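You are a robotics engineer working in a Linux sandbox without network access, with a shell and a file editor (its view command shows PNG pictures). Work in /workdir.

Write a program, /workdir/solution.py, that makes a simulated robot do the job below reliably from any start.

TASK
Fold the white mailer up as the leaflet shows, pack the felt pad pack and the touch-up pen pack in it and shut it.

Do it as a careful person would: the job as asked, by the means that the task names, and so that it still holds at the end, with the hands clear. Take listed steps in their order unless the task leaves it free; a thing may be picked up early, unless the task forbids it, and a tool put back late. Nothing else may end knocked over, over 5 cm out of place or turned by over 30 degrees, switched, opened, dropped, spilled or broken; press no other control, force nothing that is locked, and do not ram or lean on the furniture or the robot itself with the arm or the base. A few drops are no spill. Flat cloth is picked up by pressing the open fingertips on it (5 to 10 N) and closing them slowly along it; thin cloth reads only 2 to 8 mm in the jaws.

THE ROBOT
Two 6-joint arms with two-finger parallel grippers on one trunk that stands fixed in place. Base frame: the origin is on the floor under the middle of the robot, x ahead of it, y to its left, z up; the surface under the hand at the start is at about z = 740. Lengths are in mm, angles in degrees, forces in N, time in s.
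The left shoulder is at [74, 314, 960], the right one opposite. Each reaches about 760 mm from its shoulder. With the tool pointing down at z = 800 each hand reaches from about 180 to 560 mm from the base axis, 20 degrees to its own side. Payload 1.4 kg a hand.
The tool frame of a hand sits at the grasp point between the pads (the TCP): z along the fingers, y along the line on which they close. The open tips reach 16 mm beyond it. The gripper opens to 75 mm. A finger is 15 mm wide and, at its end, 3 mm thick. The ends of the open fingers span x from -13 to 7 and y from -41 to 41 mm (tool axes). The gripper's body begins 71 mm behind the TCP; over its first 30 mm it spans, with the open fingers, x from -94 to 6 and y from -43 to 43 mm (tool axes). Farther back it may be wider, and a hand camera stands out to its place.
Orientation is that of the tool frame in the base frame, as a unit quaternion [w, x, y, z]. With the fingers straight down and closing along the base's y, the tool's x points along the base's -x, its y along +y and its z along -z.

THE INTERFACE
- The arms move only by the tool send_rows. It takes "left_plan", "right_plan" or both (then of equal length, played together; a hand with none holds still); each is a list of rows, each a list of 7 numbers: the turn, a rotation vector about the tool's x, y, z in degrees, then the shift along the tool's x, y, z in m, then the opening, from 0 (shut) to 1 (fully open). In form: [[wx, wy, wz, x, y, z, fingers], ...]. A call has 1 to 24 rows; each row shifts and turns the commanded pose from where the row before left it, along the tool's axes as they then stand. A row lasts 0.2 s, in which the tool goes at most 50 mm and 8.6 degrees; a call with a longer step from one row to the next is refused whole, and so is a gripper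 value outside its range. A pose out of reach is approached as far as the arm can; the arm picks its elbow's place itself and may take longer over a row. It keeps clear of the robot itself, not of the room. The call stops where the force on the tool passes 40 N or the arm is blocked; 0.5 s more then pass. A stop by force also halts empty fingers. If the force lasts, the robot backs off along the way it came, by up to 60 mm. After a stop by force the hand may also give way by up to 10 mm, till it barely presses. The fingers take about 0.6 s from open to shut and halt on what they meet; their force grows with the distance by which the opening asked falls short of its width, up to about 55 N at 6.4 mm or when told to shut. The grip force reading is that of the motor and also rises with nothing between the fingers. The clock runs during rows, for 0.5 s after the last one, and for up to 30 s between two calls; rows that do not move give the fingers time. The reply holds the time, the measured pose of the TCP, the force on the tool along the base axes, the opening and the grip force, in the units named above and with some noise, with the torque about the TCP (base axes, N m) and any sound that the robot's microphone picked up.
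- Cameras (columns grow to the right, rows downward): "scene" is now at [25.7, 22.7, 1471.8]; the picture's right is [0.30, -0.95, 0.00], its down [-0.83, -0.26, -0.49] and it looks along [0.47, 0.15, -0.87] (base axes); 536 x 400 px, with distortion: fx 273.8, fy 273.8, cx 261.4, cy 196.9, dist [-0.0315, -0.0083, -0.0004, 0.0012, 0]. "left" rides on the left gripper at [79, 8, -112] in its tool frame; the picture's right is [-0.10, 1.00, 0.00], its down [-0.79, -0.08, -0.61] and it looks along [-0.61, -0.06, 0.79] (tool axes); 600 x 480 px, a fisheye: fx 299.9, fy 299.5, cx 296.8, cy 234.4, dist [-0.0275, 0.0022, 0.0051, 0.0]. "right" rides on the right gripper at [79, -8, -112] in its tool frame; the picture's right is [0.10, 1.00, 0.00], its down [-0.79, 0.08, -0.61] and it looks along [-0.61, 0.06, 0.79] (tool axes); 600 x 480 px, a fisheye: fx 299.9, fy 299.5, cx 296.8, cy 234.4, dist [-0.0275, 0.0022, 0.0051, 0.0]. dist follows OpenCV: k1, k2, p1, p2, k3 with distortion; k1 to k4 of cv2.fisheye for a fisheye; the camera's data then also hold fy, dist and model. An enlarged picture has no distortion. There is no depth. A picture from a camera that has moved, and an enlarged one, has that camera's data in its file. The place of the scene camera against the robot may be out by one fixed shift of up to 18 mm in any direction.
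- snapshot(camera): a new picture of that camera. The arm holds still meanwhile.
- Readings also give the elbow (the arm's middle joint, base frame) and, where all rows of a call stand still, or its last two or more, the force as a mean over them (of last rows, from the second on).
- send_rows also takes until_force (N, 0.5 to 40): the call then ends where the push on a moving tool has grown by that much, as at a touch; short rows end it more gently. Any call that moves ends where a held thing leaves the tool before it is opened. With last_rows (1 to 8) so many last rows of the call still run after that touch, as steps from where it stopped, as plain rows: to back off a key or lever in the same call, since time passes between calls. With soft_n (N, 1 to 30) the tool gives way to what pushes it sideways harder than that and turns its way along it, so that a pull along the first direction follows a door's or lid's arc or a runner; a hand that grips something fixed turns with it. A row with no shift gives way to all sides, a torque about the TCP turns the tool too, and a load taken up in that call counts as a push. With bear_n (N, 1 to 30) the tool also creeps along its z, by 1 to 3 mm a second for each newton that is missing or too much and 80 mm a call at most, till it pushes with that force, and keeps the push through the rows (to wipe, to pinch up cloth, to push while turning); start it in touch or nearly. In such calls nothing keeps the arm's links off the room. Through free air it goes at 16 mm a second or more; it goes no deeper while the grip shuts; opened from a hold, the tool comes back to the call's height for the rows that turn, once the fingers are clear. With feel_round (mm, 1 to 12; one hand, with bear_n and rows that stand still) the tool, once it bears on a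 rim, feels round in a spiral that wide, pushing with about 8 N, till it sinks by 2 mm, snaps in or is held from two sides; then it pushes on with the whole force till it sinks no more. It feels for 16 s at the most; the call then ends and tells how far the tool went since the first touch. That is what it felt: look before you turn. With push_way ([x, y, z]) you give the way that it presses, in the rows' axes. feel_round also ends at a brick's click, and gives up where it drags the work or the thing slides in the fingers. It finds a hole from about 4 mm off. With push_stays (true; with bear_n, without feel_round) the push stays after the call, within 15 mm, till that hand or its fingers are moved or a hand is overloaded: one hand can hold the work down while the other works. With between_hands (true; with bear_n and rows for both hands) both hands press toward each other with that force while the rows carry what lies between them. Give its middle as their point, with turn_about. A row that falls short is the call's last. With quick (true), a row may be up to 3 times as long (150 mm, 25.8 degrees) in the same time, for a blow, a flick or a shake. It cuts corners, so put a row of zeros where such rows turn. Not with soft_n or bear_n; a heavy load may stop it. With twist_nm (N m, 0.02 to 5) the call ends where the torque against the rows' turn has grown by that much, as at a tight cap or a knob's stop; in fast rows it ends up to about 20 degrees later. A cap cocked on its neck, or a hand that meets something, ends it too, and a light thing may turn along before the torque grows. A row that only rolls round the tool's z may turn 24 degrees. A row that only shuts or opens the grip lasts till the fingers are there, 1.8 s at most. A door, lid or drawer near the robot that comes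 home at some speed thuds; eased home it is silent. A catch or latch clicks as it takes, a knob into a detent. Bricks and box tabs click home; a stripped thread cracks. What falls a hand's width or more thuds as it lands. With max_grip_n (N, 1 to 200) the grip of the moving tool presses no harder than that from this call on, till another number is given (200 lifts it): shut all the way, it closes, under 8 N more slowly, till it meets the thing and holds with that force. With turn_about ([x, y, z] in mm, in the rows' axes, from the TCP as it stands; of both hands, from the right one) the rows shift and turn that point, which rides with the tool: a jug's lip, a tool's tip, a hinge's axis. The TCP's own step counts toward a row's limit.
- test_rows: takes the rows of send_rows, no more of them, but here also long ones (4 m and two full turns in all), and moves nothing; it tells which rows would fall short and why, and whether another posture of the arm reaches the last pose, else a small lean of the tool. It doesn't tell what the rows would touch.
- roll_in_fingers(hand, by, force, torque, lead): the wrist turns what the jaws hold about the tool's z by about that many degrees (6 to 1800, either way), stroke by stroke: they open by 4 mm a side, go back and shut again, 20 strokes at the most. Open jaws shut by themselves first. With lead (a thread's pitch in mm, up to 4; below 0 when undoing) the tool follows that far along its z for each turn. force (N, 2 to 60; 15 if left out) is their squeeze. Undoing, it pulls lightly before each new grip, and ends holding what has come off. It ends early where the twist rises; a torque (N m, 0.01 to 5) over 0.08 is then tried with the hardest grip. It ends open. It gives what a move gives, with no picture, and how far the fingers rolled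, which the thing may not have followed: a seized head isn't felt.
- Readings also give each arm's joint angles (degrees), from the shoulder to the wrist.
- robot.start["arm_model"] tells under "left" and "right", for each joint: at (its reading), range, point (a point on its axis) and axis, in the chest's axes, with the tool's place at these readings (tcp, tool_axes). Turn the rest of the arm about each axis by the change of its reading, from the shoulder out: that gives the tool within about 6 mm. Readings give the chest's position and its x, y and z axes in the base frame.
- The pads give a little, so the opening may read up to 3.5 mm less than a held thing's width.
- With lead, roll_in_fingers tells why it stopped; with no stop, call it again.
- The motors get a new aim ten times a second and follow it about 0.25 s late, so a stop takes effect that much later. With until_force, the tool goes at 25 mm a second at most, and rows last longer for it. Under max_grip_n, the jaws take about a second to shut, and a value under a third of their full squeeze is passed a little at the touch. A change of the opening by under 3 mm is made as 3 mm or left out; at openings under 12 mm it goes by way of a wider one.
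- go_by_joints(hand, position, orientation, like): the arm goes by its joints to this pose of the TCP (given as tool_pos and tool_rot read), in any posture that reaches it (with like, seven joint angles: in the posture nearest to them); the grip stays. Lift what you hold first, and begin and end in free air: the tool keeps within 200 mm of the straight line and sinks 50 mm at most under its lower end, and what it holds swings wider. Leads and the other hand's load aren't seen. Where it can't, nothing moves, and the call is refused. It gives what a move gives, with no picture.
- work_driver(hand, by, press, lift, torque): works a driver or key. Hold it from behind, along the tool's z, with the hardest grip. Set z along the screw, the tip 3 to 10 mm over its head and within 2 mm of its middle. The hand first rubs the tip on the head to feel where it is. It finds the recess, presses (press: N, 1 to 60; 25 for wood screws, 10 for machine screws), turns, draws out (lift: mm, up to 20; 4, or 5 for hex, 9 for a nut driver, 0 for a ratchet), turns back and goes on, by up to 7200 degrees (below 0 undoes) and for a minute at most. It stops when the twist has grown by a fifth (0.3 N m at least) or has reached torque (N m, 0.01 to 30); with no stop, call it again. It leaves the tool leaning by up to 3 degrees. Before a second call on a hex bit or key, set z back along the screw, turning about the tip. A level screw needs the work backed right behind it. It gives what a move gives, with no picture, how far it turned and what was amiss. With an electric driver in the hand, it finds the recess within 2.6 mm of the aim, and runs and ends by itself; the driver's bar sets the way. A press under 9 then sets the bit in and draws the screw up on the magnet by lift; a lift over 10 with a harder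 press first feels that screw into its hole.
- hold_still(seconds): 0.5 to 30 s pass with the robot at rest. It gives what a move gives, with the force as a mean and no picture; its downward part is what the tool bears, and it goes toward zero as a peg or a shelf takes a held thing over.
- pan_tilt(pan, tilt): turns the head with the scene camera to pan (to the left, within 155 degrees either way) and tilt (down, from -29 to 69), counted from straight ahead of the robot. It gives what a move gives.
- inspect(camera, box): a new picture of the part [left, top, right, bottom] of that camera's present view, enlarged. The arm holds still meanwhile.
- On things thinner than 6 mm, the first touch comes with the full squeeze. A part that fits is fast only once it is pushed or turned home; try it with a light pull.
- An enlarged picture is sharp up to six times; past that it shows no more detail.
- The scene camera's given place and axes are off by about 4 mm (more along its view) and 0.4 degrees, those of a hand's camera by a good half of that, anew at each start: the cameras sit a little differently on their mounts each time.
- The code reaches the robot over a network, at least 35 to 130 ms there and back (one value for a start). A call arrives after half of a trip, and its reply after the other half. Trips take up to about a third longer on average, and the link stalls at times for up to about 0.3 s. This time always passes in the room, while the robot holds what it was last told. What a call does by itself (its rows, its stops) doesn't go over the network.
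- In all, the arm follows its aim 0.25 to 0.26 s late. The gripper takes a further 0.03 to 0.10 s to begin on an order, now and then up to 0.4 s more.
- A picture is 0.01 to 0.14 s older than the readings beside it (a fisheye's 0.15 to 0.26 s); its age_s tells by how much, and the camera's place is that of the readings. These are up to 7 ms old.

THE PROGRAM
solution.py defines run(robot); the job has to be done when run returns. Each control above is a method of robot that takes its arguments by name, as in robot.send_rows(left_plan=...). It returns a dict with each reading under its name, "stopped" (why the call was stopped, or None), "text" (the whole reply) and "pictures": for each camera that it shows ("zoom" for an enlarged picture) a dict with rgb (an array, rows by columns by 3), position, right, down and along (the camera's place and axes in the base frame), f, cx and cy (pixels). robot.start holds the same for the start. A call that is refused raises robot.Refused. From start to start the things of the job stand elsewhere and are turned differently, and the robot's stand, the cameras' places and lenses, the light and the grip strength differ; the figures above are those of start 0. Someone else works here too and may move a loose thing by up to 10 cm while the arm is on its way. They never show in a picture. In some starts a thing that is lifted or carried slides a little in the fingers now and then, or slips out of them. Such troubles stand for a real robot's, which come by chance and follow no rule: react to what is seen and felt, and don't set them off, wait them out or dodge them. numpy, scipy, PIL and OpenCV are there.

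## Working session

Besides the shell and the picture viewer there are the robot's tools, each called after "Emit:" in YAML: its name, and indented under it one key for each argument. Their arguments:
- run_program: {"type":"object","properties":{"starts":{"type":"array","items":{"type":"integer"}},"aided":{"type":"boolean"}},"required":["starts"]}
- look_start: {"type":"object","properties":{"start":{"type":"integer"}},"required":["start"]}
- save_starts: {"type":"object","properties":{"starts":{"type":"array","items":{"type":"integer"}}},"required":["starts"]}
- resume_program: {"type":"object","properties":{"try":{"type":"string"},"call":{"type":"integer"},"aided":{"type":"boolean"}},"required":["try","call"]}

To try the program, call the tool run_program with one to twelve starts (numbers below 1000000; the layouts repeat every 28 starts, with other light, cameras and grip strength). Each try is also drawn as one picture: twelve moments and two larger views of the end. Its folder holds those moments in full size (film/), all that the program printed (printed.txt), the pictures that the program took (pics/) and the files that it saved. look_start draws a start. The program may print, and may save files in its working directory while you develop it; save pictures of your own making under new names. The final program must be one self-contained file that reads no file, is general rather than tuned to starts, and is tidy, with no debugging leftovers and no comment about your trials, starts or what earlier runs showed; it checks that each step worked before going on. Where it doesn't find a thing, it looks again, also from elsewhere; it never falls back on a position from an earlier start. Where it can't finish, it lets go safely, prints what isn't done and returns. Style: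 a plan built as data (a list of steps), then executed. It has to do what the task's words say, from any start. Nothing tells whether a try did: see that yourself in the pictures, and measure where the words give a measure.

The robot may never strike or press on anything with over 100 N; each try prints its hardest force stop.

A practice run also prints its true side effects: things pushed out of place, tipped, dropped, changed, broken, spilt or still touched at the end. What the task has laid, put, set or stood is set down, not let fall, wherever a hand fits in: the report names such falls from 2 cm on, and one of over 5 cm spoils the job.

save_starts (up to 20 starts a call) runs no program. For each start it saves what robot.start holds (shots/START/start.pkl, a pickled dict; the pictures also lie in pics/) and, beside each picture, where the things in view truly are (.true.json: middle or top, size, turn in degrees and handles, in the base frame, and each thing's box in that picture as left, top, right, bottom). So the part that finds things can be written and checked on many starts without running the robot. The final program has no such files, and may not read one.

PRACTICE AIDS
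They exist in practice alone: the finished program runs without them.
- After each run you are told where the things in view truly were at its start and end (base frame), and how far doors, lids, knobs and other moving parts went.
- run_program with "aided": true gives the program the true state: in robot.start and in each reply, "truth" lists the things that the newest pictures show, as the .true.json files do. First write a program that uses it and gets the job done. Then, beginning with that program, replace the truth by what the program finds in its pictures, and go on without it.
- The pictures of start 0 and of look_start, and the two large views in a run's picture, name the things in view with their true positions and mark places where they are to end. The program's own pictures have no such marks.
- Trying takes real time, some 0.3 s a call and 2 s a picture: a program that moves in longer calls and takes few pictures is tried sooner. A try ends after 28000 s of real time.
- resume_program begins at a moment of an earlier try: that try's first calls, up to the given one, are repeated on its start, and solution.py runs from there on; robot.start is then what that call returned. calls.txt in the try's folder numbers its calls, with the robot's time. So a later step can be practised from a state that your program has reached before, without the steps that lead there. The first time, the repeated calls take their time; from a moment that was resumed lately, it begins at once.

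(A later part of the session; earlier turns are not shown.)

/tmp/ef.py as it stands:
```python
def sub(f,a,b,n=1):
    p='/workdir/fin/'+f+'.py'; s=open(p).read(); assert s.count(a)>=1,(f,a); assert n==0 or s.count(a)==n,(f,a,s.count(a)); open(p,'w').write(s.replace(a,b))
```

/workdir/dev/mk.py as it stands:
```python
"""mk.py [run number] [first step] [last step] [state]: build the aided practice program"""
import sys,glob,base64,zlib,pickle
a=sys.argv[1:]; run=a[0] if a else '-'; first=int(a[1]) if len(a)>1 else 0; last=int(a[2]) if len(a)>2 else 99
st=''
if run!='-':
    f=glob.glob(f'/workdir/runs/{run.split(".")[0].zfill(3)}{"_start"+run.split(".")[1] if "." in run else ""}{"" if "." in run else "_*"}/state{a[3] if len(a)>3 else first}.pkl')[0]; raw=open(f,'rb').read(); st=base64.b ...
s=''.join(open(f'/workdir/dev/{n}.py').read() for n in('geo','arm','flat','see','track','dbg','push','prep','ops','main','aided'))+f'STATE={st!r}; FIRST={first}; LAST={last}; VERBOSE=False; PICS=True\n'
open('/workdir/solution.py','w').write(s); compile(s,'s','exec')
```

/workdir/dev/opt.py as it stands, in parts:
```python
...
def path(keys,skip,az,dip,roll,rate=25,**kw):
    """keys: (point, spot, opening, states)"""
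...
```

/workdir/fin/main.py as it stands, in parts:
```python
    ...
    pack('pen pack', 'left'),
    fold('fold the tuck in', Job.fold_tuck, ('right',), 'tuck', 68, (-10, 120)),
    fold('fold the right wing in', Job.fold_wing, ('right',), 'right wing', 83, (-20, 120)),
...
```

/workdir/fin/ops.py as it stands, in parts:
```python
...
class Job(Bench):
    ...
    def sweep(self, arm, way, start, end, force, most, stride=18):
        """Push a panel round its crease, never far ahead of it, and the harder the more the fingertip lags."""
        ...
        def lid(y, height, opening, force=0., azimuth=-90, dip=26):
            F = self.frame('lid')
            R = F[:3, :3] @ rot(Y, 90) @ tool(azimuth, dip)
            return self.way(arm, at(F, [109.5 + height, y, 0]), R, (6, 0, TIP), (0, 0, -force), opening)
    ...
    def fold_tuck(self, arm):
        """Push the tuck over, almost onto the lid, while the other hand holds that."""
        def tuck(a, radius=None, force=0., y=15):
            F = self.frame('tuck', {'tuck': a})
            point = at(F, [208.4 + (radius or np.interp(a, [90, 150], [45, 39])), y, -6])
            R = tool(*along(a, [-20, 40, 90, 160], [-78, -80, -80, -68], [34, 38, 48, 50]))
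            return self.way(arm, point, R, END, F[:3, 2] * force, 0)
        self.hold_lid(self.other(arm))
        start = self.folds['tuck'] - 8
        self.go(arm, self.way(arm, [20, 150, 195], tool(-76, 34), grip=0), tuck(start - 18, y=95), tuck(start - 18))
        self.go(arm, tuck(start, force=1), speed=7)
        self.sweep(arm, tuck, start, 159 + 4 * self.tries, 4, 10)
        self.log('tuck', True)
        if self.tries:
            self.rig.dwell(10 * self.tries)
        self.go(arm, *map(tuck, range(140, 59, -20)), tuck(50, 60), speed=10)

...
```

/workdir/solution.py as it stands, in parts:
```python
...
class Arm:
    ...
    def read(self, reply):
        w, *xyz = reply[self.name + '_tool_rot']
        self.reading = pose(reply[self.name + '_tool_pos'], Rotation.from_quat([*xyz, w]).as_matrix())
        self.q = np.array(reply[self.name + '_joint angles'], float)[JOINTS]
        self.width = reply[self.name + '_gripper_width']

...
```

```bash
cd /workdir; cat fin/aided.py fin/dbg.py; cat fin/geo.py | sed -n 1,217p
```

```text
# ================================================================ practice only: the truth is logged, never used
DATA,LOG,SEEN=[],[],{}
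def _record(job,tag):
    r=job.rig.reply; th=truth(r); job.true_folds.update({k:t['now'] for k,t in th.items() if 'now' in t}); job.true=true_box(r,job.true)
    DATA.append(dict(call=job.rig.calls,step=job.step,tag=tag,folds=dict(job.true_folds),seen=[k for k in th if k in PANELS],box=job.gauge@job.true,prior=(job.box,dict(job.folds)),levelling=job.eyes.levelling,wood=job.eyes.whole.wood,
        arms={n:(a.true_chain(a.q),a.width) for n,a in job.rig.arms.items()},packs={k:(t['centre'],t['yaw'],t.get('tilt')) for k,t in th.items() if k[-4:]=='pack'},gauge=job.gauge,slack=job.slack(),loose=job.asked))
    pickle.dump(DATA,open('data.pkl','wb'))
_zoom=Eyes.zoom
def _zoomed(self,*a,**k):
    v=_zoom(self,*a,**k)
    if AIDED and JOB.step>7: _record(JOB,JOB.tag)
    return v
Eyes.zoom=_zoomed
def _log(self,tag,pic=False):
    if tag[:2]=='==':
        LOG.append(f'{tag} ({self.step}) call {self.rig.calls}')
        if self.tries: print('again',self.step)
        return
    if isinstance(pic,Arm):
        a=pic; pic=False; N=inv(self.box)@a.now; w=a.width/2
        tag+=f" tip {at(N,[6,w*a.side,TIP]).round(1)} F{np.round(self.rig.reply.get(a.name+'_force',0))}"
        if VERBOSE: self.rig.snapshot(a)
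    if (pic and PICS or tag[:7]=='trouble') and self.step>7:
        self.tag=tag; self.eyes.zoom(np.concatenate([at(T,o[1,:,:3]) for T,o in zip(panel_poses(self.box,{**self.folds,**self.true_folds}).values(),FACES)]))
    o=' '.join(f"{a.name[0]}{at(inv(self.box)@a.now,END).round().astype(int)}w{a.width:.0f}" for a in self.rig.moved if at(a.now,END)[2]<920 and self.box is not None)
    LOG.append(f"  {self.rig.calls} {tag}: {news(self)} | {o}"); open('log.txt','w').write('\n'.join(LOG))
def news(self):
    now=fine(self.rig.reply).split(); seen=SEEN.copy(); SEEN.update({re.match('[a-z]+=|.',w).group():w for w in now})
    return ' '.join(w for w in now if w not in seen.values())
_play=Rig.play
def _played(self,plans,**k):
    self.moved=list(plans); return _play(self,plans,**k)
Rig.play=_played
Rig.log=lambda s,q:setattr(s,'q',q)
def short(k): return ''.join(w[0] for w in k.split()) if ' ' in k else k
def brief(f): return ' '.join(f"{short(k)}={v:.0f}" for k,v in f.items() if abs(v)>1.5)
_look=Job.look
def _looked(self,**loose):
    self.tag,self.asked='look',loose or self.loose; free=[*self.slack(),*self.asked]; _look(self,**loose); o=''
    if AIDED:
        d,w=gap(self.gauge@self.true,self.box); bad=[k for k in free if k in DATA[-1]['seen'] and abs(self.folds[k]-self.true_folds[k])>{'front':3,'back':4,'lid':8,'outer':5,'top':99,'inner':99,'tuck':25}.get(k.split()[-1],9)]
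        if bad or np.abs(d).max()>3.5 or abs(w[2])>1.2: o=f" OFF {np.r_[d[:2],w[2]]} "+' '.join(f'{short(k)}={self.true_folds[k]:.0f}' for k in bad)
    LOG.append(f'  {self.rig.calls} look {self.box[:2,3]} {heading(self.box):.1f} q{self.rig.q:.2f} {brief({k:self.folds[k] for k in free})}{o}')
Job.log,Job.look,Job.tag,Job.asked=_log,_looked,'',{}
_find=Bench.find_blank
def _found(self,level=False):
    _find(self,level)
    if AIDED: self.true=true_box(self.rig.reply); self.gauge=self.box@inv(self.true)
    LOG.append(f'  blank {self.box[:2,3]} {heading(self.box):.1f}')
Bench.find_blank=_found
_pack=Bench.find_pack
def _packed(self,n,a):
    T=_pack(self,n,a); LOG.append(f'  {n} {T[:2,3]} {heading(T):.0f}'); return T
Bench.find_pack=_packed
_sight=Bench.sight
def _sighted(self,a,**k):
    self.rig.settle(); N=a.now; ok=_sight(self,a,**k); LOG.append(f'  sight {a.name} {ok} {gap(N,a.now)[0]} {gap(N,a.now)[1]}'); return ok
Bench.sight=_sighted
_call=Rig.call
def _counted(self,c,**k):
    self.calls+=1; r=_call(self,c,**k)
    extra={k for k in set(r)-KNOWN if not any(w in k for w in('stops so far','stopped in','joints allow','mean force','times; it','taken'))}
    if extra or r.get('stopped'): LOG.append(f"    {self.calls} {({k:str(r[k])[:80] for k in extra})} {r.get('stopped')}")
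    return r
KNOWN={h+k for h in HANDS for k in('_tool_pos','_tool_rot','_force','_moment','_gripper_width','_grasp_force','_joint angles','_elbow')}|{'time','text','stopped','pictures','truth','chest position','chest axes','head pan, tilt'}
Rig.call=_counted; Rig.calls=0; Rig.moved=[]
def dump(job):
    e=job.eyes
    return {'arms':{n:a.__dict__ for n,a in job.rig.arms.items()},'job':{k:v for k,v in job.__dict__.items() if k not in('rig','left','right','eyes','holds','taken')},
            'holds':{a.name:v for a,v in job.holds.items()},'eyes':e and ({k:v for k,v in e.whole.pic.items() if k!='rgb'},e.levelling,e.whole.wood,(np.nan_to_num(e.scenery)*15).round().astype('u1')),'calls':job.rig.calls}
def restore(robot,st):
    job=Job.__new__(Job); rig=job.rig=Rig.__new__(Rig); rig.robot=robot; rig.reply=robot.start; rig.arms={}; rig.heard=set(); rig.moved=[]
    for n,d in st['arms'].items(): rig.arms[n]=Arm.__new__(Arm); rig.arms[n].__dict__.update(d)
    job.left=rig.left=rig.arms['left']; job.right=rig.right=rig.arms['right']; job.__dict__.update({'taken':{},**st['job']}); rig.calls=st['calls']
    job.holds={a:st.get('holds',{}).get(n) for n,a in rig.arms.items()}
    e=job.eyes=Eyes.__new__(Eyes); pic,e.levelling,wood,sc=st['eyes']; e.scenery=sc/np.float32(15); e.rig=rig; e.gaze=(0,60); e.whole=e.view({**pic,'rgb':np.full((400,536,3),200,'u1')},wood)
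    return job
def run(robot):
    global JOB,AIDED
    AIDED='truth' in robot.start
    if STATE: job=restore(robot,pickle.loads(zlib.decompress(base64.b64decode(STATE))))
    else: job=Job(robot); job.true_folds={}
    JOB=job
    try:
        for k,step in list(enumerate(PLAN))[FIRST:LAST]:
            pickle.dump(dump(job),open(f'state{k}.pkl','wb')); job.step=k
            if not carry_out(job,step): print('NOT DONE',k,step.title); break
            if k==0: LOG.append(f'  edge {job.edge} leaflet {job.leaflet} place {job.place[:2,3]}')
        else: pickle.dump(dump(job),open(f'state{k+1}.pkl','wb'))
    finally: open('log.txt','w').write('\n'.join(LOG))
    print('end call',job.rig.calls,'looks off:',sum('OFF' in l for l in LOG),brief(job.true_folds or job.folds))


import pickle, time, base64, zlib
np.set_printoptions(precision=1, suppress=True, linewidth=170)
NAMES={'front wall':'front','back wall':'back','lid':'lid','tuck flap':'tuck',**{s+a:s+b for s in('left ','right ') for a,b in(('front ear','front ear'),('back ear','back ear'),('lid wing','wing'),('outer wall','outer'),('wall top','top'),('inner wall','inner'))}}
def truth(r):
    return {NAMES.get(k,k):t for t in r.get('truth',[]) for k in[t['name'].replace('white mailer ','')]}
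def true_box(r,old=None):
    th=truth(r)
    if 'white mailer' not in th: return old
    m=th['white mailer']; nm={'front':(-51.5,0),'back':(51.5,0),'left outer':(0,93),'right outer':(0,-93)}
    A=[(v,th[k]['pivot'][:2]) for k,v in nm.items() if k in th]+[((0,0),m['centre'][:2])]
    x=least_squares(lambda x:np.r_[np.ravel([at(pose([x[0],x[1],0],rot([0,0,1],x[2])),[*a,0])[:2]-b for a,b in A]),x[2]-m['yaw']-90],[*m['centre'][:2],m['yaw']+90]).x
    return pose([*x[:2],741.4],rot([0,0,1],x[2]))
def fine(r):
    th=truth(r); m=th.get('white mailer',{})
    return ' '.join(f"{''.join(w[0] for w in k.split()) if ' ' in k else k}={t['now']:.0f}" for k,t in sorted(th.items()) if 'now' in t and abs(t['now'])>1.5)+(f" @{m['centre'][0]:.0f},{m['centre'][1]:.0f},{m['centre'][2]:.0f} y{m['yaw']+90:.0f} t{m['tilt']}" if m else '')
"""Fold the white mailer as its leaflet shows, pack the felt pad pack and the pen pack in it and shut it.

PLAN, at the end of this file, lists the steps. Each is checked in the head camera's picture and done again if need be.
Lengths are in mm, angles in degrees and forces in N. A pose is a 4 x 4 matrix.
"""
import collections
import contextlib
import functools
import heapq
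import itertools
import re

import cv2
import numpy as np
from scipy.ndimage import map_coordinates
from scipy.optimize import least_squares
from scipy.spatial.transform import Rotation

HANDS = ('left', 'right')
X, Y, Z = np.eye(3)
DOWN = np.diag([-1., 1., -1.])


# ---------------------------------------------------------------- geometry
def rot(axis, deg):
    axis = np.asarray(axis, float)
    return turn(axis / np.linalg.norm(axis) * deg)


def turn(vec):
    """Rotation matrix of a rotation vector in degrees."""
    return cv2.Rodrigues(np.radians(np.asarray(vec, float)))[0]


def turn_of(R):
    return np.degrees(Rotation.from_matrix(R).as_rotvec())


def pose(p=(0, 0, 0), R=None):
    T = np.eye(4)
    T[:3, 3] = p
    if R is not None:
        T[:3, :3] = R
    return T


def inv(T):
    return pose(-T[:3, :3].T @ T[:3, 3], T[:3, :3].T)


def at(T, P):
    """Where the points P of a body lie when it stands at pose T."""
    return np.asarray(P, float) @ T[:3, :3].T + T[:3, 3]


def hinge(point, axis, deg):
    R = rot(axis, deg)
    return pose(point - R @ point, R)


def unit(v):
    v = np.asarray(v, float)
    return v / (np.linalg.norm(v, axis=-1, keepdims=True) + 1e-12)


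def wrap(deg):
    return (deg + 180) % 360 - 180


def along(t, keys, *values):
    """Each list of values, interpolated at t."""
    return [np.interp(t, keys, v) for v in values]


def gap(A, B):
    """Shift (mm) and turn (degrees), in base axes, that lead from pose A to pose B."""
    return B[:3, 3] - A[:3, 3], turn_of(B[:3, :3] @ A[:3, :3].T)


def raised(T, height):
    return pose([0, 0, height]) @ T


def blend(A, B, t):
    d, w = gap(A, B)
    return pose(A[:3, 3] + d * t, turn(w * t) @ A[:3, :3])


def nudge(T, v):
    """Pose T shifted by v[:3] and turned about its own origin by v[3:], in base axes."""
    return pose(T[:3, 3] + v[:3], turn(v[3:]) @ T[:3, :3])


def tool(azimuth, dip, roll=0):
    """Fingers pointing along an azimuth, dipped below level; at roll 0 the camera is underneath."""
    return rot([0, 0, 1], azimuth) @ rot([0, 1, 0], dip - 90) @ DOWN @ rot([0, 0, 1], roll)


# ---------------------------------------------------------------- the mailer
# Its frame lies in the middle of the floor panel: x toward the lid, y to the left, z up.
CARD = 3.0


def mailer_panels():
    """name: (parent, point on the crease, crease axis, outline of the flat panel)"""
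    def both(half):
        return half + [(x, -y) for x, y in half[::-1]]
    ear = [(54.5, 89.5), (54.5, 133), (58, 136.6), (91.5, 136.6), (106, 111.5), (107.2, 89.5)]
    wing = [(112, 81), (113.3, 90), (116.5, 98), (122.8, 107), (135, 118), (153.5, 130.3), (184.5, 130.3),
            (202, 81)]
    inner = [(48.7, 158), (46, 212.9), (9.5, 212.9), (8, 215.7)]
    panels = {
        'floor': ('table', (51.5, 0), (0, 1), both([(-51.5, 93), (51.5, 93)])),
        'front': ('floor', (-51.5, 0), (0, 1), both([(-98.4, 0), (-99.9, 5.5), (-103.9, 9.5), (-109.4, 11),
                                                     (-109.4, 90.1), (-51.5, 90.1)])[:-1]),
        'back': ('table', (51.5, 0), (0, -1), both([(51.5, 90.1), (109.5, 90.1)])),
        'lid': ('back', (109.5, 0), (0, -1), both([(109.5, 82.4), (208.4, 82.4)])),
        'tuck': ('lid', (208.4, 0), (0, -1), both([(208.4, 77.1), (238, 77.1), (246, 75.5), (253.5, 71),
                                                   (258.2, 63.5), (259.8, 55)])),
    }
    for side, s in (('left ', 1), ('right ', -1)):
        for name, parent, y, outline in (
                ('front ear', 'front', 89.5, [(-x, y) for x, y in ear]),
                ('back ear', 'back', 89.5, ear),
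                ('wing', 'lid', 81, wing),
                ('outer', 'floor', 93, [(-53, 93), (-53, 151), (53, 151), (53, 93)]),
                ('top', side + 'outer', 151, [(-49, 151), (-48.7, 158), (48.7, 158), (49, 151)]),
                ('inner', side + 'top', 158, inner + [(-x, y) for x, y in inner[::-1]])):
            panels[side + name] = (parent, (0, s * y), (s, 0), [(u, s * v) for u, v in outline])
    out = {}
    for name, (parent, point, axis, outline) in panels.items():
        outline = np.array(outline, float)
        if cv2.contourArea(outline.astype('f4'), True) < 0:
            outline = outline[::-1]
        out[name] = (parent, np.array([*point, 0.]), np.array([*axis, 0.]), outline)
    return out


PANELS = mailer_panels()


def panel_poses(T, folds):
    """Pose of each panel's flat coordinates, for the mailer's pose T and the folds in degrees."""
    poses = {}
    for name, (parent, point, axis, _) in PANELS.items():
        poses[name] = poses.get(parent, T) @ hinge(point, axis, folds.get(name, 0))
    return poses


def edge_samples(step=4.0):
    """Points along the cut edges: (panel, place in the flat blank, outward normal)."""
    samples = []
    loops = [(name, p[3]) for name, p in PANELS.items()]
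    loops += [('floor', np.array([(-10.8, y - 2.2), (-10.8, y + 2.2), (10.8, y + 2.2), (10.8, y - 2.2)]))
              for y in (-86.2, 86.2)]
    for k, (name, loop) in enumerate(loops):
        for a, b in zip(loop, np.roll(loop, -1, 0)):
            length = np.linalg.norm(b - a)
            if length < 4:
                continue
            normal = np.array([b[1] - a[1], a[0] - b[0]]) / length
            n = max(1, round(length / step))
            for t in (np.arange(n) + .5) / n:
                p = a + (b - a) * t
                joined = k < len(PANELS) and any(
                    cv2.pointPolygonTest(other[3].astype('f4'), tuple(p + normal * .7), False) >= 0
                    for other in PANELS.values())
                if not joined:
                    samples.append((list(PANELS).index(name), (*p, 0), (*normal, 0)))
    return [np.array(column) for column in zip(*samples)]


EDGE_PANEL, EDGE_POINT, EDGE_NORMAL = edge_samples()


# ---------------------------------------------------------------- cameras
def camera_pose(pic):
    return pose(pic['position'], Rotation.from_matrix(np.c_[pic['right'], pic['down'], pic['along']]).as_matrix())


def project(pic, C, P):
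    """Pixels of base points P in a picture whose camera stands at pose C."""
    x, y, z = np.moveaxis(at(inv(C), P), -1, 0)
    if pic.get('model') == 'fisheye':
        r = np.hypot(x, y) + 1e-9
        t = np.arctan2(r, z)
        k = pic['dist']
        g = t * (1 + k[0] * t ** 2 + k[1] * t ** 4 + k[2] * t ** 6 + k[3] * t ** 8) / r
        x, y = x * g, y * g
    else:
        z = np.maximum(z, 1)
        x, y = x / z, y / z
        if 'dist' in pic:
            k1, k2, p1, p2, k3 = pic['dist']
            r2 = np.minimum(x * x + y * y, 2.5)
            g = 1 + k1 * r2 + k2 * r2 ** 2 + k3 * r2 ** 3
            x, y = x * g + 2 * p1 * x * y + p2 * (r2 + 2 * x * x), y * g + p1 * (r2 + 2 * y * y) + 2 * p2 * x * y
    return np.stack([x * pic['f'] + pic['cx'], y * pic.get('fy', pic['f']) + pic['cy']], -1)


def rays(pic, C, uv):
    """Unit directions, in base axes, of the pixels uv."""
    uv = np.asarray(uv, float).reshape(-1, 1, 2)
    K = np.array([[pic['f'], 0, pic['cx']], [0, pic.get('fy', pic['f']), pic['cy']], [0, 0, 1]])
    undo = cv2.fisheye.undistortPoints if pic.get('model') == 'fisheye' else cv2.undistortPoints
    xy = undo(uv, K, np.array(pic.get('dist', [0.] * 5), float))[:, 0]
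    return unit(np.c_[xy, np.ones(len(xy))]) @ C[:3, :3].T


def on_level(pic, C, uv, z):
    """The points at height z that the pixels uv show."""
    d = rays(pic, C, uv)
    return C[:3, 3] + d * ((z - C[2, 3]) / d[:, 2:])


def sample(image, uv):
    return map_coordinates(image, [uv[..., 1], uv[..., 0]], order=1, mode='nearest')
```

```bash
cd /workdir; grep -n -A22 "fold the tuck in try 0" runs/114_start49/log.txt | cut -c1-170; grep -n "def fold_tuck" -A18 old/final_a.py; grep -h "tuck" runs/10[78]*/printed.txt | head; for f in $(ls -d runs/09[2-9]_* runs/1*_* ); do if [ -f $f/log.txt ] && grep -q "ease" $f/log.txt; then echo "## $f"; grep -A8 "fold the tuck in try\|fold_tuck" $f/log.txt | grep -E "tuck=" | cut -c1-110 | tail -3; fi; done | tail -50
```

```text
196:== fold the tuck in try 0 (26) call 437
197-  440 hold: @453,-3,742 | l[50 61 84]w2
198-  441 look [448.1  13.7] 0.4 q0.85 
199-  455 tuck: lid=3 tuck=169 @453,-2,744 y1 t3 | r[ 42 -15 121]w0
200-  457 look [449.9  14.9] 0.5 q0.84 lw=4 rw=3 tuck=94
201-== fold the right wing in try 0 (27) call 457
202-  467 wing: rw=139 tuck=98 @463,3,744 y3 | r[ 44 -53  88]w0
203-  468 back: rbe=90 rw=82 @462,0,741 y1 t0 | r[ 17 -93  99]w0
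204-  470 look [456.2  15.8] 1.1 q0.85 lw=3 rw=82 tuck=95
205-== fold the right wing in try 1 (27) call 470
206-  479 wing: lid=2 rbe=89 rw=135 @472,4,742 y4 t1 | r[ 45 -56  88]w0
207-  480 back: lbe=90 rbe=90 rw=82 @465,0,741 y1 t0 | r[ 17 -93  98]w0
208-  482 look [459.6  16.1] 1.3 q0.86 lw=2 lid=2 tuck=95 rw=82
209-== fold the right wing in try 2 (27) call 482
210-  491 wing: lbe=89 rbe=89 rw=135 tuck=100 @474,4,742 y4 t1 | r[ 45 -56  89]w0
211-  492 back: lbe=90 rbe=90 rw=82 @468,1,741 y1 t0 | r[ 16 -93  97]w0
212-  494 look [462.   16.9] 1.2 q0.86 lw=2 lid=3 tuck=95 rw=82
213-== fold the right wing in try 3 (27) call 494
214-  503 wing: lbe=89 rbe=89 rw=133 @477,5,742 y5 | r[ 45 -56  90]w0
215-  504 back: lbe=90 rbe=90 rw=82 @469,1,741 y1 | r[ 15 -94  98]w0
216-  506 look [463.2  17.3] 1.1 q0.86 lw=5 lid=3 tuck=94 rw=82
217-== fold the right wing in try 4 (27) call 506
218-  515 wing: lbe=89 rbe=89 rw=133 @477,5,742 y5 | r[ 44 -57  88]w0
1782:    def fold_tuck(self, arm):
1783-        """Push the tuck over, almost onto the lid, while the other hand holds that."""
1784-        def tuck(a, radius=None, force=0., y=15):
1785-            F = self.frame('tuck', {'tuck': a})
1786-            point = at(F, [208.4 + (radius or np.interp(a, [90, 150], [45, 39])), y, -6])
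1787-            R = tool(*along(a, [-20, 40, 90, 160], [-78, -80, -80, -68], [34, 38, 48, 50]))
1788-            return self.way(arm, point, R, END, F[:3, 2] * force, 0)
1789-        self.hold_lid(self.other(arm))
1790-        start = self.folds['tuck'] - 8
1791-        self.go(arm, self.way(arm, [20, 150, 195], tool(-76, 34), grip=0), tuck(start - 18, y=95), tuck(start - 18))
1792-        self.go(arm, tuck(start, force=1), speed=7)
1793-        self.sweep(arm, tuck, start, 165, 4, 10)
1794-        if self.tries:
1795-            self.rig.dwell(10 * self.tries)
1796-        self.go(arm, *map(tuck, range(140, 59, -20)), tuck(50, 60), speed=10)
1797-
1798-    def fold_wing(self, arm):
1799-        """Lay a wing against the inside of the lid, from where it springs back to square."""
1800-        def wing(a, radius=36, force=0.):
Not done: lay the pen pack aside; slide the mailer between the hands; calibrate the arms there; raise the front wall; fold the front wall up; raise the back wall; fold the back wall up; bend the left wing back; bend the right wing back; fold the left front ear in; fold the left back ear in; fold the right front ear in; fold the right back ear in; square the front wall; square the back wall; lift the right flap; roll the right flap over; lift the left flap; roll the left flap over; pack the felt pad pack; pack the pen pack; fold the tuck in; fold the right wing in; fold the left wing in; shut the lid
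Not done: roll the right flap over; lift the left flap; roll the left flap over; pack the felt pad pack; pack the pen pack; fold the tuck in; fold the right wing in; fold the left wing in; shut the lid
## runs/092_start2
  559 look [444.9  63.7] 1.6 q0.84 lw=2 rw=3 lid=-2 tuck=86 OFF [ 3.8 -0.   0.1] 
  569 wing: rw=169 tuck=75 @458,57,744 y2 t2 | r[ 48 -44  95]w0
  572 look [446.9  64. ] 1.8 q0.88 lw=6 rw=99 lid=-2 tuck=78
## runs/092_start7
  581 look [442.8  75.2] -2.0 q0.89 tuck=88
  591 wing: rw=166 tuck=75 @441,77,743 y0 t2 | r[ 47 -44  96]w0
  594 look [442.8  75. ] -1.7 q0.87 rw=97 lid=-2 tuck=79
## runs/092_start8
  410 look [437.4  16.4] 0.2 q0.87 lw=2 rw=3 tuck=89
  420 wing: rw=167 tuck=72 @436,23,744 y2 | r[ 48 -46  98]w0
  423 look [439.1  16.7] 0.9 q0.87 lw=2 rw=97 lid=-2 tuck=75
## runs/092_start9
  534 look [440.9  54. ] 1.9 q0.82 lw=3 lid=-2 tuck=85 OFF [4.3 1.3 0. ] 
  544 wing: rw=168 tuck=74 @439,70,744 y4 t3 | r[ 48 -43 100]w0
  547 look [444.4  54. ] 2.8 q0.84 lw=5 rw=98 lid=-2 tuck=76 OFF [4.5 1.  0.1] 
## runs/093_start10
  615 look [443.   82.5] 0.6 q0.86 lw=2 tuck=85
  625 wing: rt=81 rw=164 tuck=75 @455,78,743 y2 t1 | r[ 45 -46  98]w0
  628 look [443.7  82.8] 1.2 q0.89 rw=95 lid=-2 tuck=77
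## runs/093_start12
  1022 look [399.9  16.4] 0.9 q0.82 lw=3 rw=4 tuck=87 OFF [3.6 0.2 0.1] 
  1032 wing: rw=170 tuck=68 @411,18,744 y2 t2 | r[ 49 -47  99]w0
  1035 look [401.8  17.1] 1.5 q0.83 lw=3 rw=99 tuck=70
## runs/106_start31
  488 look [442.1  25.7] 2.6 q0.89 lw=3 rw=2 tuck=88
  498 wing: rw=161 tuck=73 @453,28,742 y5 t1 | r[ 46 -47  99]w0
  501 look [443.9  26.8] 3.2 q0.90 rw=94 tuck=76
## runs/106_start35
  538 look [444.7  65. ] -3.8 q0.88 lw=2 lid=2 tuck=85
  548 wing: lid=3 rw=164 tuck=67 @461,56,743 y-3 t1 | r[ 44 -45  99]w0
  551 look [445.6  65.5] -3.4 q0.87 rw=95 lid=2 tuck=70
## runs/106_start39
  470 look [446.3  61. ] 2.3 q0.89 lw=2 tuck=86
  480 wing: rw=164 tuck=73 @451,50,742 y3 t1 | r[ 46 -46  97]w0
  483 look [447.6  61.6] 2.9 q0.88 rw=95 tuck=76
## runs/106_start41
  474 look [444.7  85.1] -0.2 q0.89 rw=2 tuck=85
  484 wing: rw=165 tuck=72 @450,97,742 y1 t1 | r[ 45 -45  99]w0
  487 look [444.9  85.4] 0.1 q0.88 lw=2 rw=96 tuck=76
## runs/109_start21
  446 look [441.6  16.4] -0.4 q0.84 rw=2 tuck=86
  456 wing: rw=163 tuck=70 @447,13,743 y1 t1 | r[ 46 -47  99]w0
  459 look [443.5  17.7] 0.1 q0.85 rw=95 tuck=73
## runs/115_start49
```

```bash
cd /workdir; cat fin/mk.py; python - <<'E'
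import sys; sys.path.insert(0,'/tmp')
from ef import sub
sub('ops.py',"self.sweep(arm, tuck, start, 159 + 4 * self.tries, 4, 10)","self.sweep(arm, tuck, start, 147 + 4 * self.tries, 4, 10)")
sub('ops.py','"""Push the tuck over, almost onto the lid, while the other hand holds that."""','"""Push the tuck over while the other hand holds the lid. It has to spring back to less than square, for\n        only its push against the front wall keeps the lid shut."""')
sub('main.py',"'tuck', 68, (-10, 120))","'tuck', 64, (-10, 120))")
E
python fin/mk.py 114.49 26
```

```text
"""mk.py final | mk.py [run number] [first step] [last step] [state]: build the final or the shadow program"""
import sys,glob,base64,zlib,pickle,re
def source(names): return ''.join(open(f'/workdir/fin/{n}.py').read() for n in names)
def final(): return re.sub(r'(?m)^ *(self|job)(\.rig)?\.log\(.*\n','',source(('geo','arm','see','track','push','prep','ops','main')))
if __name__=='__main__':
    a=sys.argv[1:]
    if a[0]=='final': s=final()
    else:
        run=a[0]; first=int(a[1]) if len(a)>1 else 0; last=int(a[2]) if len(a)>2 else 99; st=''
        if run!='-':
            f=glob.glob(f'/workdir/runs/{run.split(".")[0].zfill(3)}{"_start"+run.split(".")[1] if "." in run else ""}{"" if "." in run else "_*"}/state{a[3] if len(a)>3 else first}.pkl')[0]; raw=open(f,'rb').read(); st=base64.b64encode(zlib.compress(raw)).decode(); print(f.split('/')[-2],'call',pickle.loads(raw)['calls'])
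        s=source(('geo','arm','see','track','dbg','push','prep','ops','main','aided'))+f'STATE={st!r}; FIRST={first}; LAST={last}; VERBOSE=False; PICS=True\n'
    compile(s,'s','exec'); open('/workdir/solution.py','w').write(s)
114_start49 call 437Traceback (most recent call last):
  File "<stdin>", line 3, in <module>
  File "/tmp/ef.py", line 2, in sub
    p='/workdir/fin/'+f+'.py'; s=open(p).read(); assert s.count(a)>=1,(f,a); assert n==0 or s.count(a)==n,(f,a,s.count(a)); open(p,'w').write(s.replace(a,b))
                                 ~~~~^^^
FileNotFoundError: [Errno 2] No such file or directory: '/workdir/fin/ops.py.py'
```

```bash
cd /workdir; python - <<'E'
import sys; sys.path.insert(0,'/tmp')
from ef import sub
sub('ops',"self.sweep(arm, tuck, start, 159 + 4 * self.tries, 4, 10)","self.sweep(arm, tuck, start, 147 + 4 * self.tries, 4, 10)")
sub('ops','"""Push the tuck over, almost onto the lid, while the other hand holds that."""','"""Push the tuck over while the other hand holds the lid. It has to spring back to less than square, for\n        only its push against the front wall keeps the lid shut."""')
sub('main',"'tuck', 68, (-10, 120))","'tuck', 64, (-10, 120))")
E
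python fin/mk.py 114.49 26
```

```text
114_start49 call 437
```

Emit:
resume_program:
  try: "114_start49"
  call: 437
  aided: true

```text
start 49: the program ran to its end; ended at 1125 s after 78 calls; force stops 0; side effects: none; picture: runs/116_start49/film.png
truly, at the start (base frame, mm): white mailer middle [483.0, 26.0, 741.0], turned -57.0 degrees; felt pad pack middle [442.0, -244.0, 748.0], turned -95.0 degrees; white mailer inside top [486.0, 28.0, 743.0], turned -57.0 degrees; touch-up pen pack middle [494.0, 344.0, 748.0], turned -14.0 degrees; white mailer front wall middle [416.0, -18.0, 741.0], turned to 0.0 degrees (shut 90.0, open 0.0); white mailer right front ear middle [478.0, -112.0, 741.0], turned to -0.0 degrees (shut 90.0, open 0.0); white mailer left front ear middle [355.0, 76.0, 741.0], turned to -0.0 degrees (shut 90.0, open 0.0); white mailer right outer wall middle [550.0, -77.0, 741.0], turned to -0.0 degrees (shut 90.0, open 0.0); white mailer left outer wall middle [416.0, 128.0, 741.0], turned to -0.0 degrees (shut 90.0, open 0.0); white mailer right wall top middle [568.0, -104.0, 741.0], turned to -0.0 degrees (shut 90.0, open 0.0); white mailer left wall top middle [398.0, 155.0, 741.0], turned to -0.0 degrees (shut 90.0, open 0.0); white mailer right inner wall middle [585.0, -130.0, 741.0], turned to -0.0 degrees (shut 90.0, open 0.0); white mailer left inner wall middle [381.0, 182.0, 741.0], turned to -0.0 degrees (shut 90.0, open 0.0); white mailer back wall middle [551.0, 70.0, 741.0], turned to -0.0 degrees (shut 90.0, open 0.0); white mailer right back ear middle [611.0, -25.0, 741.0], turned to 0.0 degrees (shut 90.0, open 0.0); white mailer left back ear middle [488.0, 163.0, 741.0], turned to 0.0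 degrees (shut 90.0, open 0.0)
truly, at the end (base frame, mm): white mailer middle [459.0, -3.0, 741.0], turned -90.0 degrees; felt pad pack middle [484.0, -25.0, 751.0], turned -89.0 degrees; white mailer inside top [463.0, -3.0, 743.0], turned -90.0 degrees; touch-up pen pack middle [445.0, -5.0, 751.0], turned -92.0 degrees; white mailer left wall top middle [459.0, 87.0, 800.0], turned to 82.9 degrees (shut 90.0, open 0.0); white mailer right wall top middle [458.0, -93.0, 800.0], turned to 82.5 degrees (shut 90.0, open 0.0); white mailer left front ear middle [429.0, 87.0, 769.0], turned to 89.4 degrees (shut 90.0, open 0.0); white mailer left outer wall middle [459.0, 91.0, 771.0], turned to 89.6 degrees (shut 90.0, open 0.0); white mailer right front ear middle [429.0, -93.0, 769.0], turned to 89.4 degrees (shut 90.0, open 0.0); white mailer right outer wall middle [458.0, -96.0, 771.0], turned to 89.6 degrees (shut 90.0, open 0.0); white mailer left inner wall middle [459.0, 83.0, 772.0], turned to 96.3 degrees (shut 90.0, open 0.0); white mailer left lid wing middle [460.0, 77.0, 776.0], turned to 96.0 degrees (shut 90.0, open 0.0); white mailer right inner wall middle [458.0, -89.0, 772.0], turned to 96.7 degrees (shut 90.0, open 0.0); white mailer right lid wing middle [460.0, -81.0, 777.0], turned to 101.0 degrees (shut 90.0, open 0.0); white mailer left back ear middle [487.0, 87.0, 769.0], turned to 89.5 degrees (shut 90.0, open 0.0); white mailer right back ear middle [487.0, -93.0, 769.0], turned to 89.5 degrees (shut 90.0, open 0.0)
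truly, parts that move: white mailer front wall turns from 90 (shut) to 0 (open) degrees: 0 at the start, 0 to 146.5 on the way, 89.3 at the end; white mailer right front ear turns from 90 (shut) to 0 (open) degrees: -0 at the start, -27.9 to 172 on the way, 89.4 at the end; white mailer left front ear turns from 90 (shut) to 0 (open) degrees: -0 at the start, -27.9 to 172 on the way, 89.4 at the end; white mailer right outer wall turns from 90 (shut) to 0 (open) degrees: -0 at the start, -1.1 to 90.6 on the way, 89.6 at the end; white mailer left outer wall turns from 90 (shut) to 0 (open) degrees: -0 at the start, -0 to 90.4 on the way, 89.6 at the end; white mailer right wall top turns from 90 (shut) to 0 (open) degrees: -0 at the start, -0.4 to 98.2 on the way, 82.5 at the end; white mailer left wall top turns from 90 (shut) to 0 (open) degrees: -0 at the start, -0 to 97.6 on the way, 82.9 at the end; white mailer right inner wall turns from 90 (shut) to 0 (open) degrees: -0 at the start, -0 to 110.4 on the way, 96.7 at the end
end call 515 looks off: 0 back=91 front=89 lid=89 rfe=89 ro=90 rbe=90 lbe=90 rw=101 lw=96 tuck=91 rt=82 lo=90 ri=97 li=96 lfe=89 lt=83
```

```bash
cd /workdir; cat runs/116_start49/log.txt | cut -c1-170 | tail -50
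```

```text
== fold the tuck in try 0 (26) call 437
  440 hold: back=90 front=89 lbe=89 lfe=89 li=96 lo=90 lt=83 rt=82 @454,-2,742 y0 t0 | l[51 61 84]w2
  441 look [448.8  14.2] 0.2 q0.83 lw=2
  453 tuck: ri=97 tuck=149 @451,-2,743 t1 | r[ 26 -18 126]w0
  455 look [447.9  14.4] 0.0 q0.82 lw=2 rw=2 tuck=80
== fold the right wing in try 0 (27) call 455
  465 wing: rbe=89 ro=90 rw=172 tuck=78 @454,-2,742 | r[ 45 -44  96]w0
  466 back: rfe=89 rw=101 | r[ 17 -93  97]w0
  468 look [449.6  14.9] 0.2 q0.82 lw=3 rw=100 tuck=81
== fold the left wing in try 0 (28) call 468
  471 look [449.2  14. ] 0.2 q0.84 lw=2 tuck=81
  473 hold: front=90 rbe=90 @454,-3,742 t0 | r[-52 -48  50]w2
  474 look [449.7  14.5] 0.3 q0.86 tuck=80
  484 wing: lw=164 lid=-4 rbe=89 @456,-4,741 y-1 | l[46 46 97]w0
  485 back: lw=96 | l[17 94 96]w0
  487 look [451.   13.1] -0.7 q0.83 lw=96 lid=-2 tuck=81
== shut the lid try 0 (29) call 487
  490 wedge: back=89 tuck=113 | l[ 36  15 147]w43
  491 lid 19: back=91 lid=17 rbe=90 rfe=90 tuck=116 | l[  5  15 134]w40
  495 look [451.   12.2] -0.6 q0.70 lid=19 tuck=105
  496 lid 41: lid=38 rfe=89 @458,-5,741 | l[-13  15 112]w35
  498 look [452.1  11.3] -1.6 q0.72 lid=41 tuck=114
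  499 lid 63: lid=62 rfe=90 tuck=109 @460,-5,741 | l[-28  14  87]w31
  500 look [454.6  10.5] -1.0 q0.81 lid=67 tuck=111
  501 lid 73: lid=73 tuck=105 @464,-6,741 | l[-30  14  74]w32
  502 look [458.1   9.9] -0.5 q0.84 tuck=117 lid=80
  503 open u=71: lfe=90 lid=78 tuck=99 @461,-5,741 y0 | l[-47  14  65]w60
  504 look [455.3  10.7] 0.1 q0.79 tuck=111 lid=85
  506 down: front=89 lfe=89 lid=89 rfe=89 tuck=91 @460,-4,741 | l[-45  16  59]w60
  507 press: lid=92 tuck=88 @459,-3,741 | l[-51  22  49]w60
  508 ease: lid=91 | l[-46  15  69]w60
  515 look [453.2  13.6] 0.2 q0.76 tuck=85 lid=94
```

```bash
cd /workdir; python - <<'E'
import sys; sys.path.insert(0,'/tmp')
from ef import sub
sub('ops',"self.sweep(arm, wing, start, 178 + 5 * self.tries, 2, 7, 26)","self.sweep(arm, wing, start, (174 if arm is self.right else 178) + 5 * self.tries, 2, 7, 26)")
E
python fin/mk.py final; cat fin/same.py | tail -20; awk 'length>120' solution.py; wc -l solution.py; grep -n "log(" solution.py
```

```text
        if 'lid' in k: s.folds['lid']=k['lid'][-1]-12
    Job.look=look
    for step,st in list(enumerate(g['PLAN']))[1:]:
        held={2:45,22:45,3:28,23:28}.get(step,0)
        if step==4:
            p=g['Pusher']((job.left,job.right),job.edge,job.leaflet,{}).plan(g['on_table'](400,90,50),job.place,25); job.travel({a:g['raised'](q[0],50) for a,q in p.items()}); job.shove(p); continue
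        st.action(job,*[job.rig.arms.get(w,w) for w in st.arguments]); job.folds.update(AFTER.get(step,{}))
    return out
for tries in(0,1):
    A,B=rows(old,tries),rows(mk.final(),tries); bad=0
    for a,b in zip(A,B):
        ok=a[:2]==b[:2] and a[2].keys()==b[2].keys() and all(np.shape(v)==np.shape(b[2][k]) and np.allclose(v,b[2][k],atol=1e-6) if k.endswith('plan') or k in('position','orientation','like') else v==b[2][k] for k,v in a[2].items())
        if not ok and bad<3: print('differs',a[0],a[1],b[1],list(a[2]),list(b[2]))
        bad+=not ok
    print(len(A),len(B),'bad',bad)
s=mk.final(); t=ast.parse(s); words=re.findall(r'\w+',s)
defs={n.name for n in ast.walk(t) if isinstance(n,(ast.FunctionDef,ast.ClassDef))}|{n.id for n in ast.walk(t) if isinstance(n,ast.Name) and isinstance(n.ctx,ast.Store)}|{n.attr for n in ast.walk(t) if isinstance(n,ast.Attribute) and isinstance(n.ctx,ast.Store)}|{n.arg for n in ast.walk(t) if isinstance(n,ast.arg)}|{(a.asname or a.name) for n in ast.walk(t) if isinstance(n,(ast.Import,ast.ImportFrom)) for a in n.names}
print('once',[d for d in defs if words.count(d)==1])
print('undefined',{n.id for n in ast.walk(t) if isinstance(n,ast.Name)}-defs-set(dir(builtins)))
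print('long',[i+1 for i,l in enumerate(s.split('\n')) if len(l)>120],'lines',s.count('\n'))
1999 solution.py
```

```bash
cd /workdir; cat > fin/lint.py <<'E'
import ast,re,builtins
s=open('/workdir/solution.py').read(); t=ast.parse(s); words=re.findall(r'\w+',s)
defs={n.name for n in ast.walk(t) if isinstance(n,(ast.FunctionDef,ast.ClassDef))}|{n.id for n in ast.walk(t) if isinstance(n,ast.Name) and isinstance(n.ctx,ast.Store)}|{n.attr for n in ast.walk(t) if isinstance(n,ast.Attribute) and isinstance(n.ctx,ast.Store)}|{n.arg for n in ast.walk(t) if isinstance(n,ast.arg)}|{(a.asname or a.name) for n in ast.walk(t) if isinstance(n,(ast.Import,ast.ImportFrom)) for a in n.names}|{n.name for n in ast.walk(t) if isinstance(n,ast.ExceptHandler)}
print('once',[d for d in defs if words.count(d)==1])
print('undefined',{n.id for n in ast.walk(t) if isinstance(n,ast.Name)}-defs-set(dir(builtins)))
print('long',[i+1 for i,l in enumerate(s.split('\n')) if len(l)>120],'lines',s.count('\n'))
print('attrs',{m for m in re.findall(r'(?:self|job)\.(\w+)',s)}-defs)
E
python fin/lint.py; cp solution.py old/final_b.py
```

```text
once []
undefined set()
long [] lines 1999
attrs set()
```

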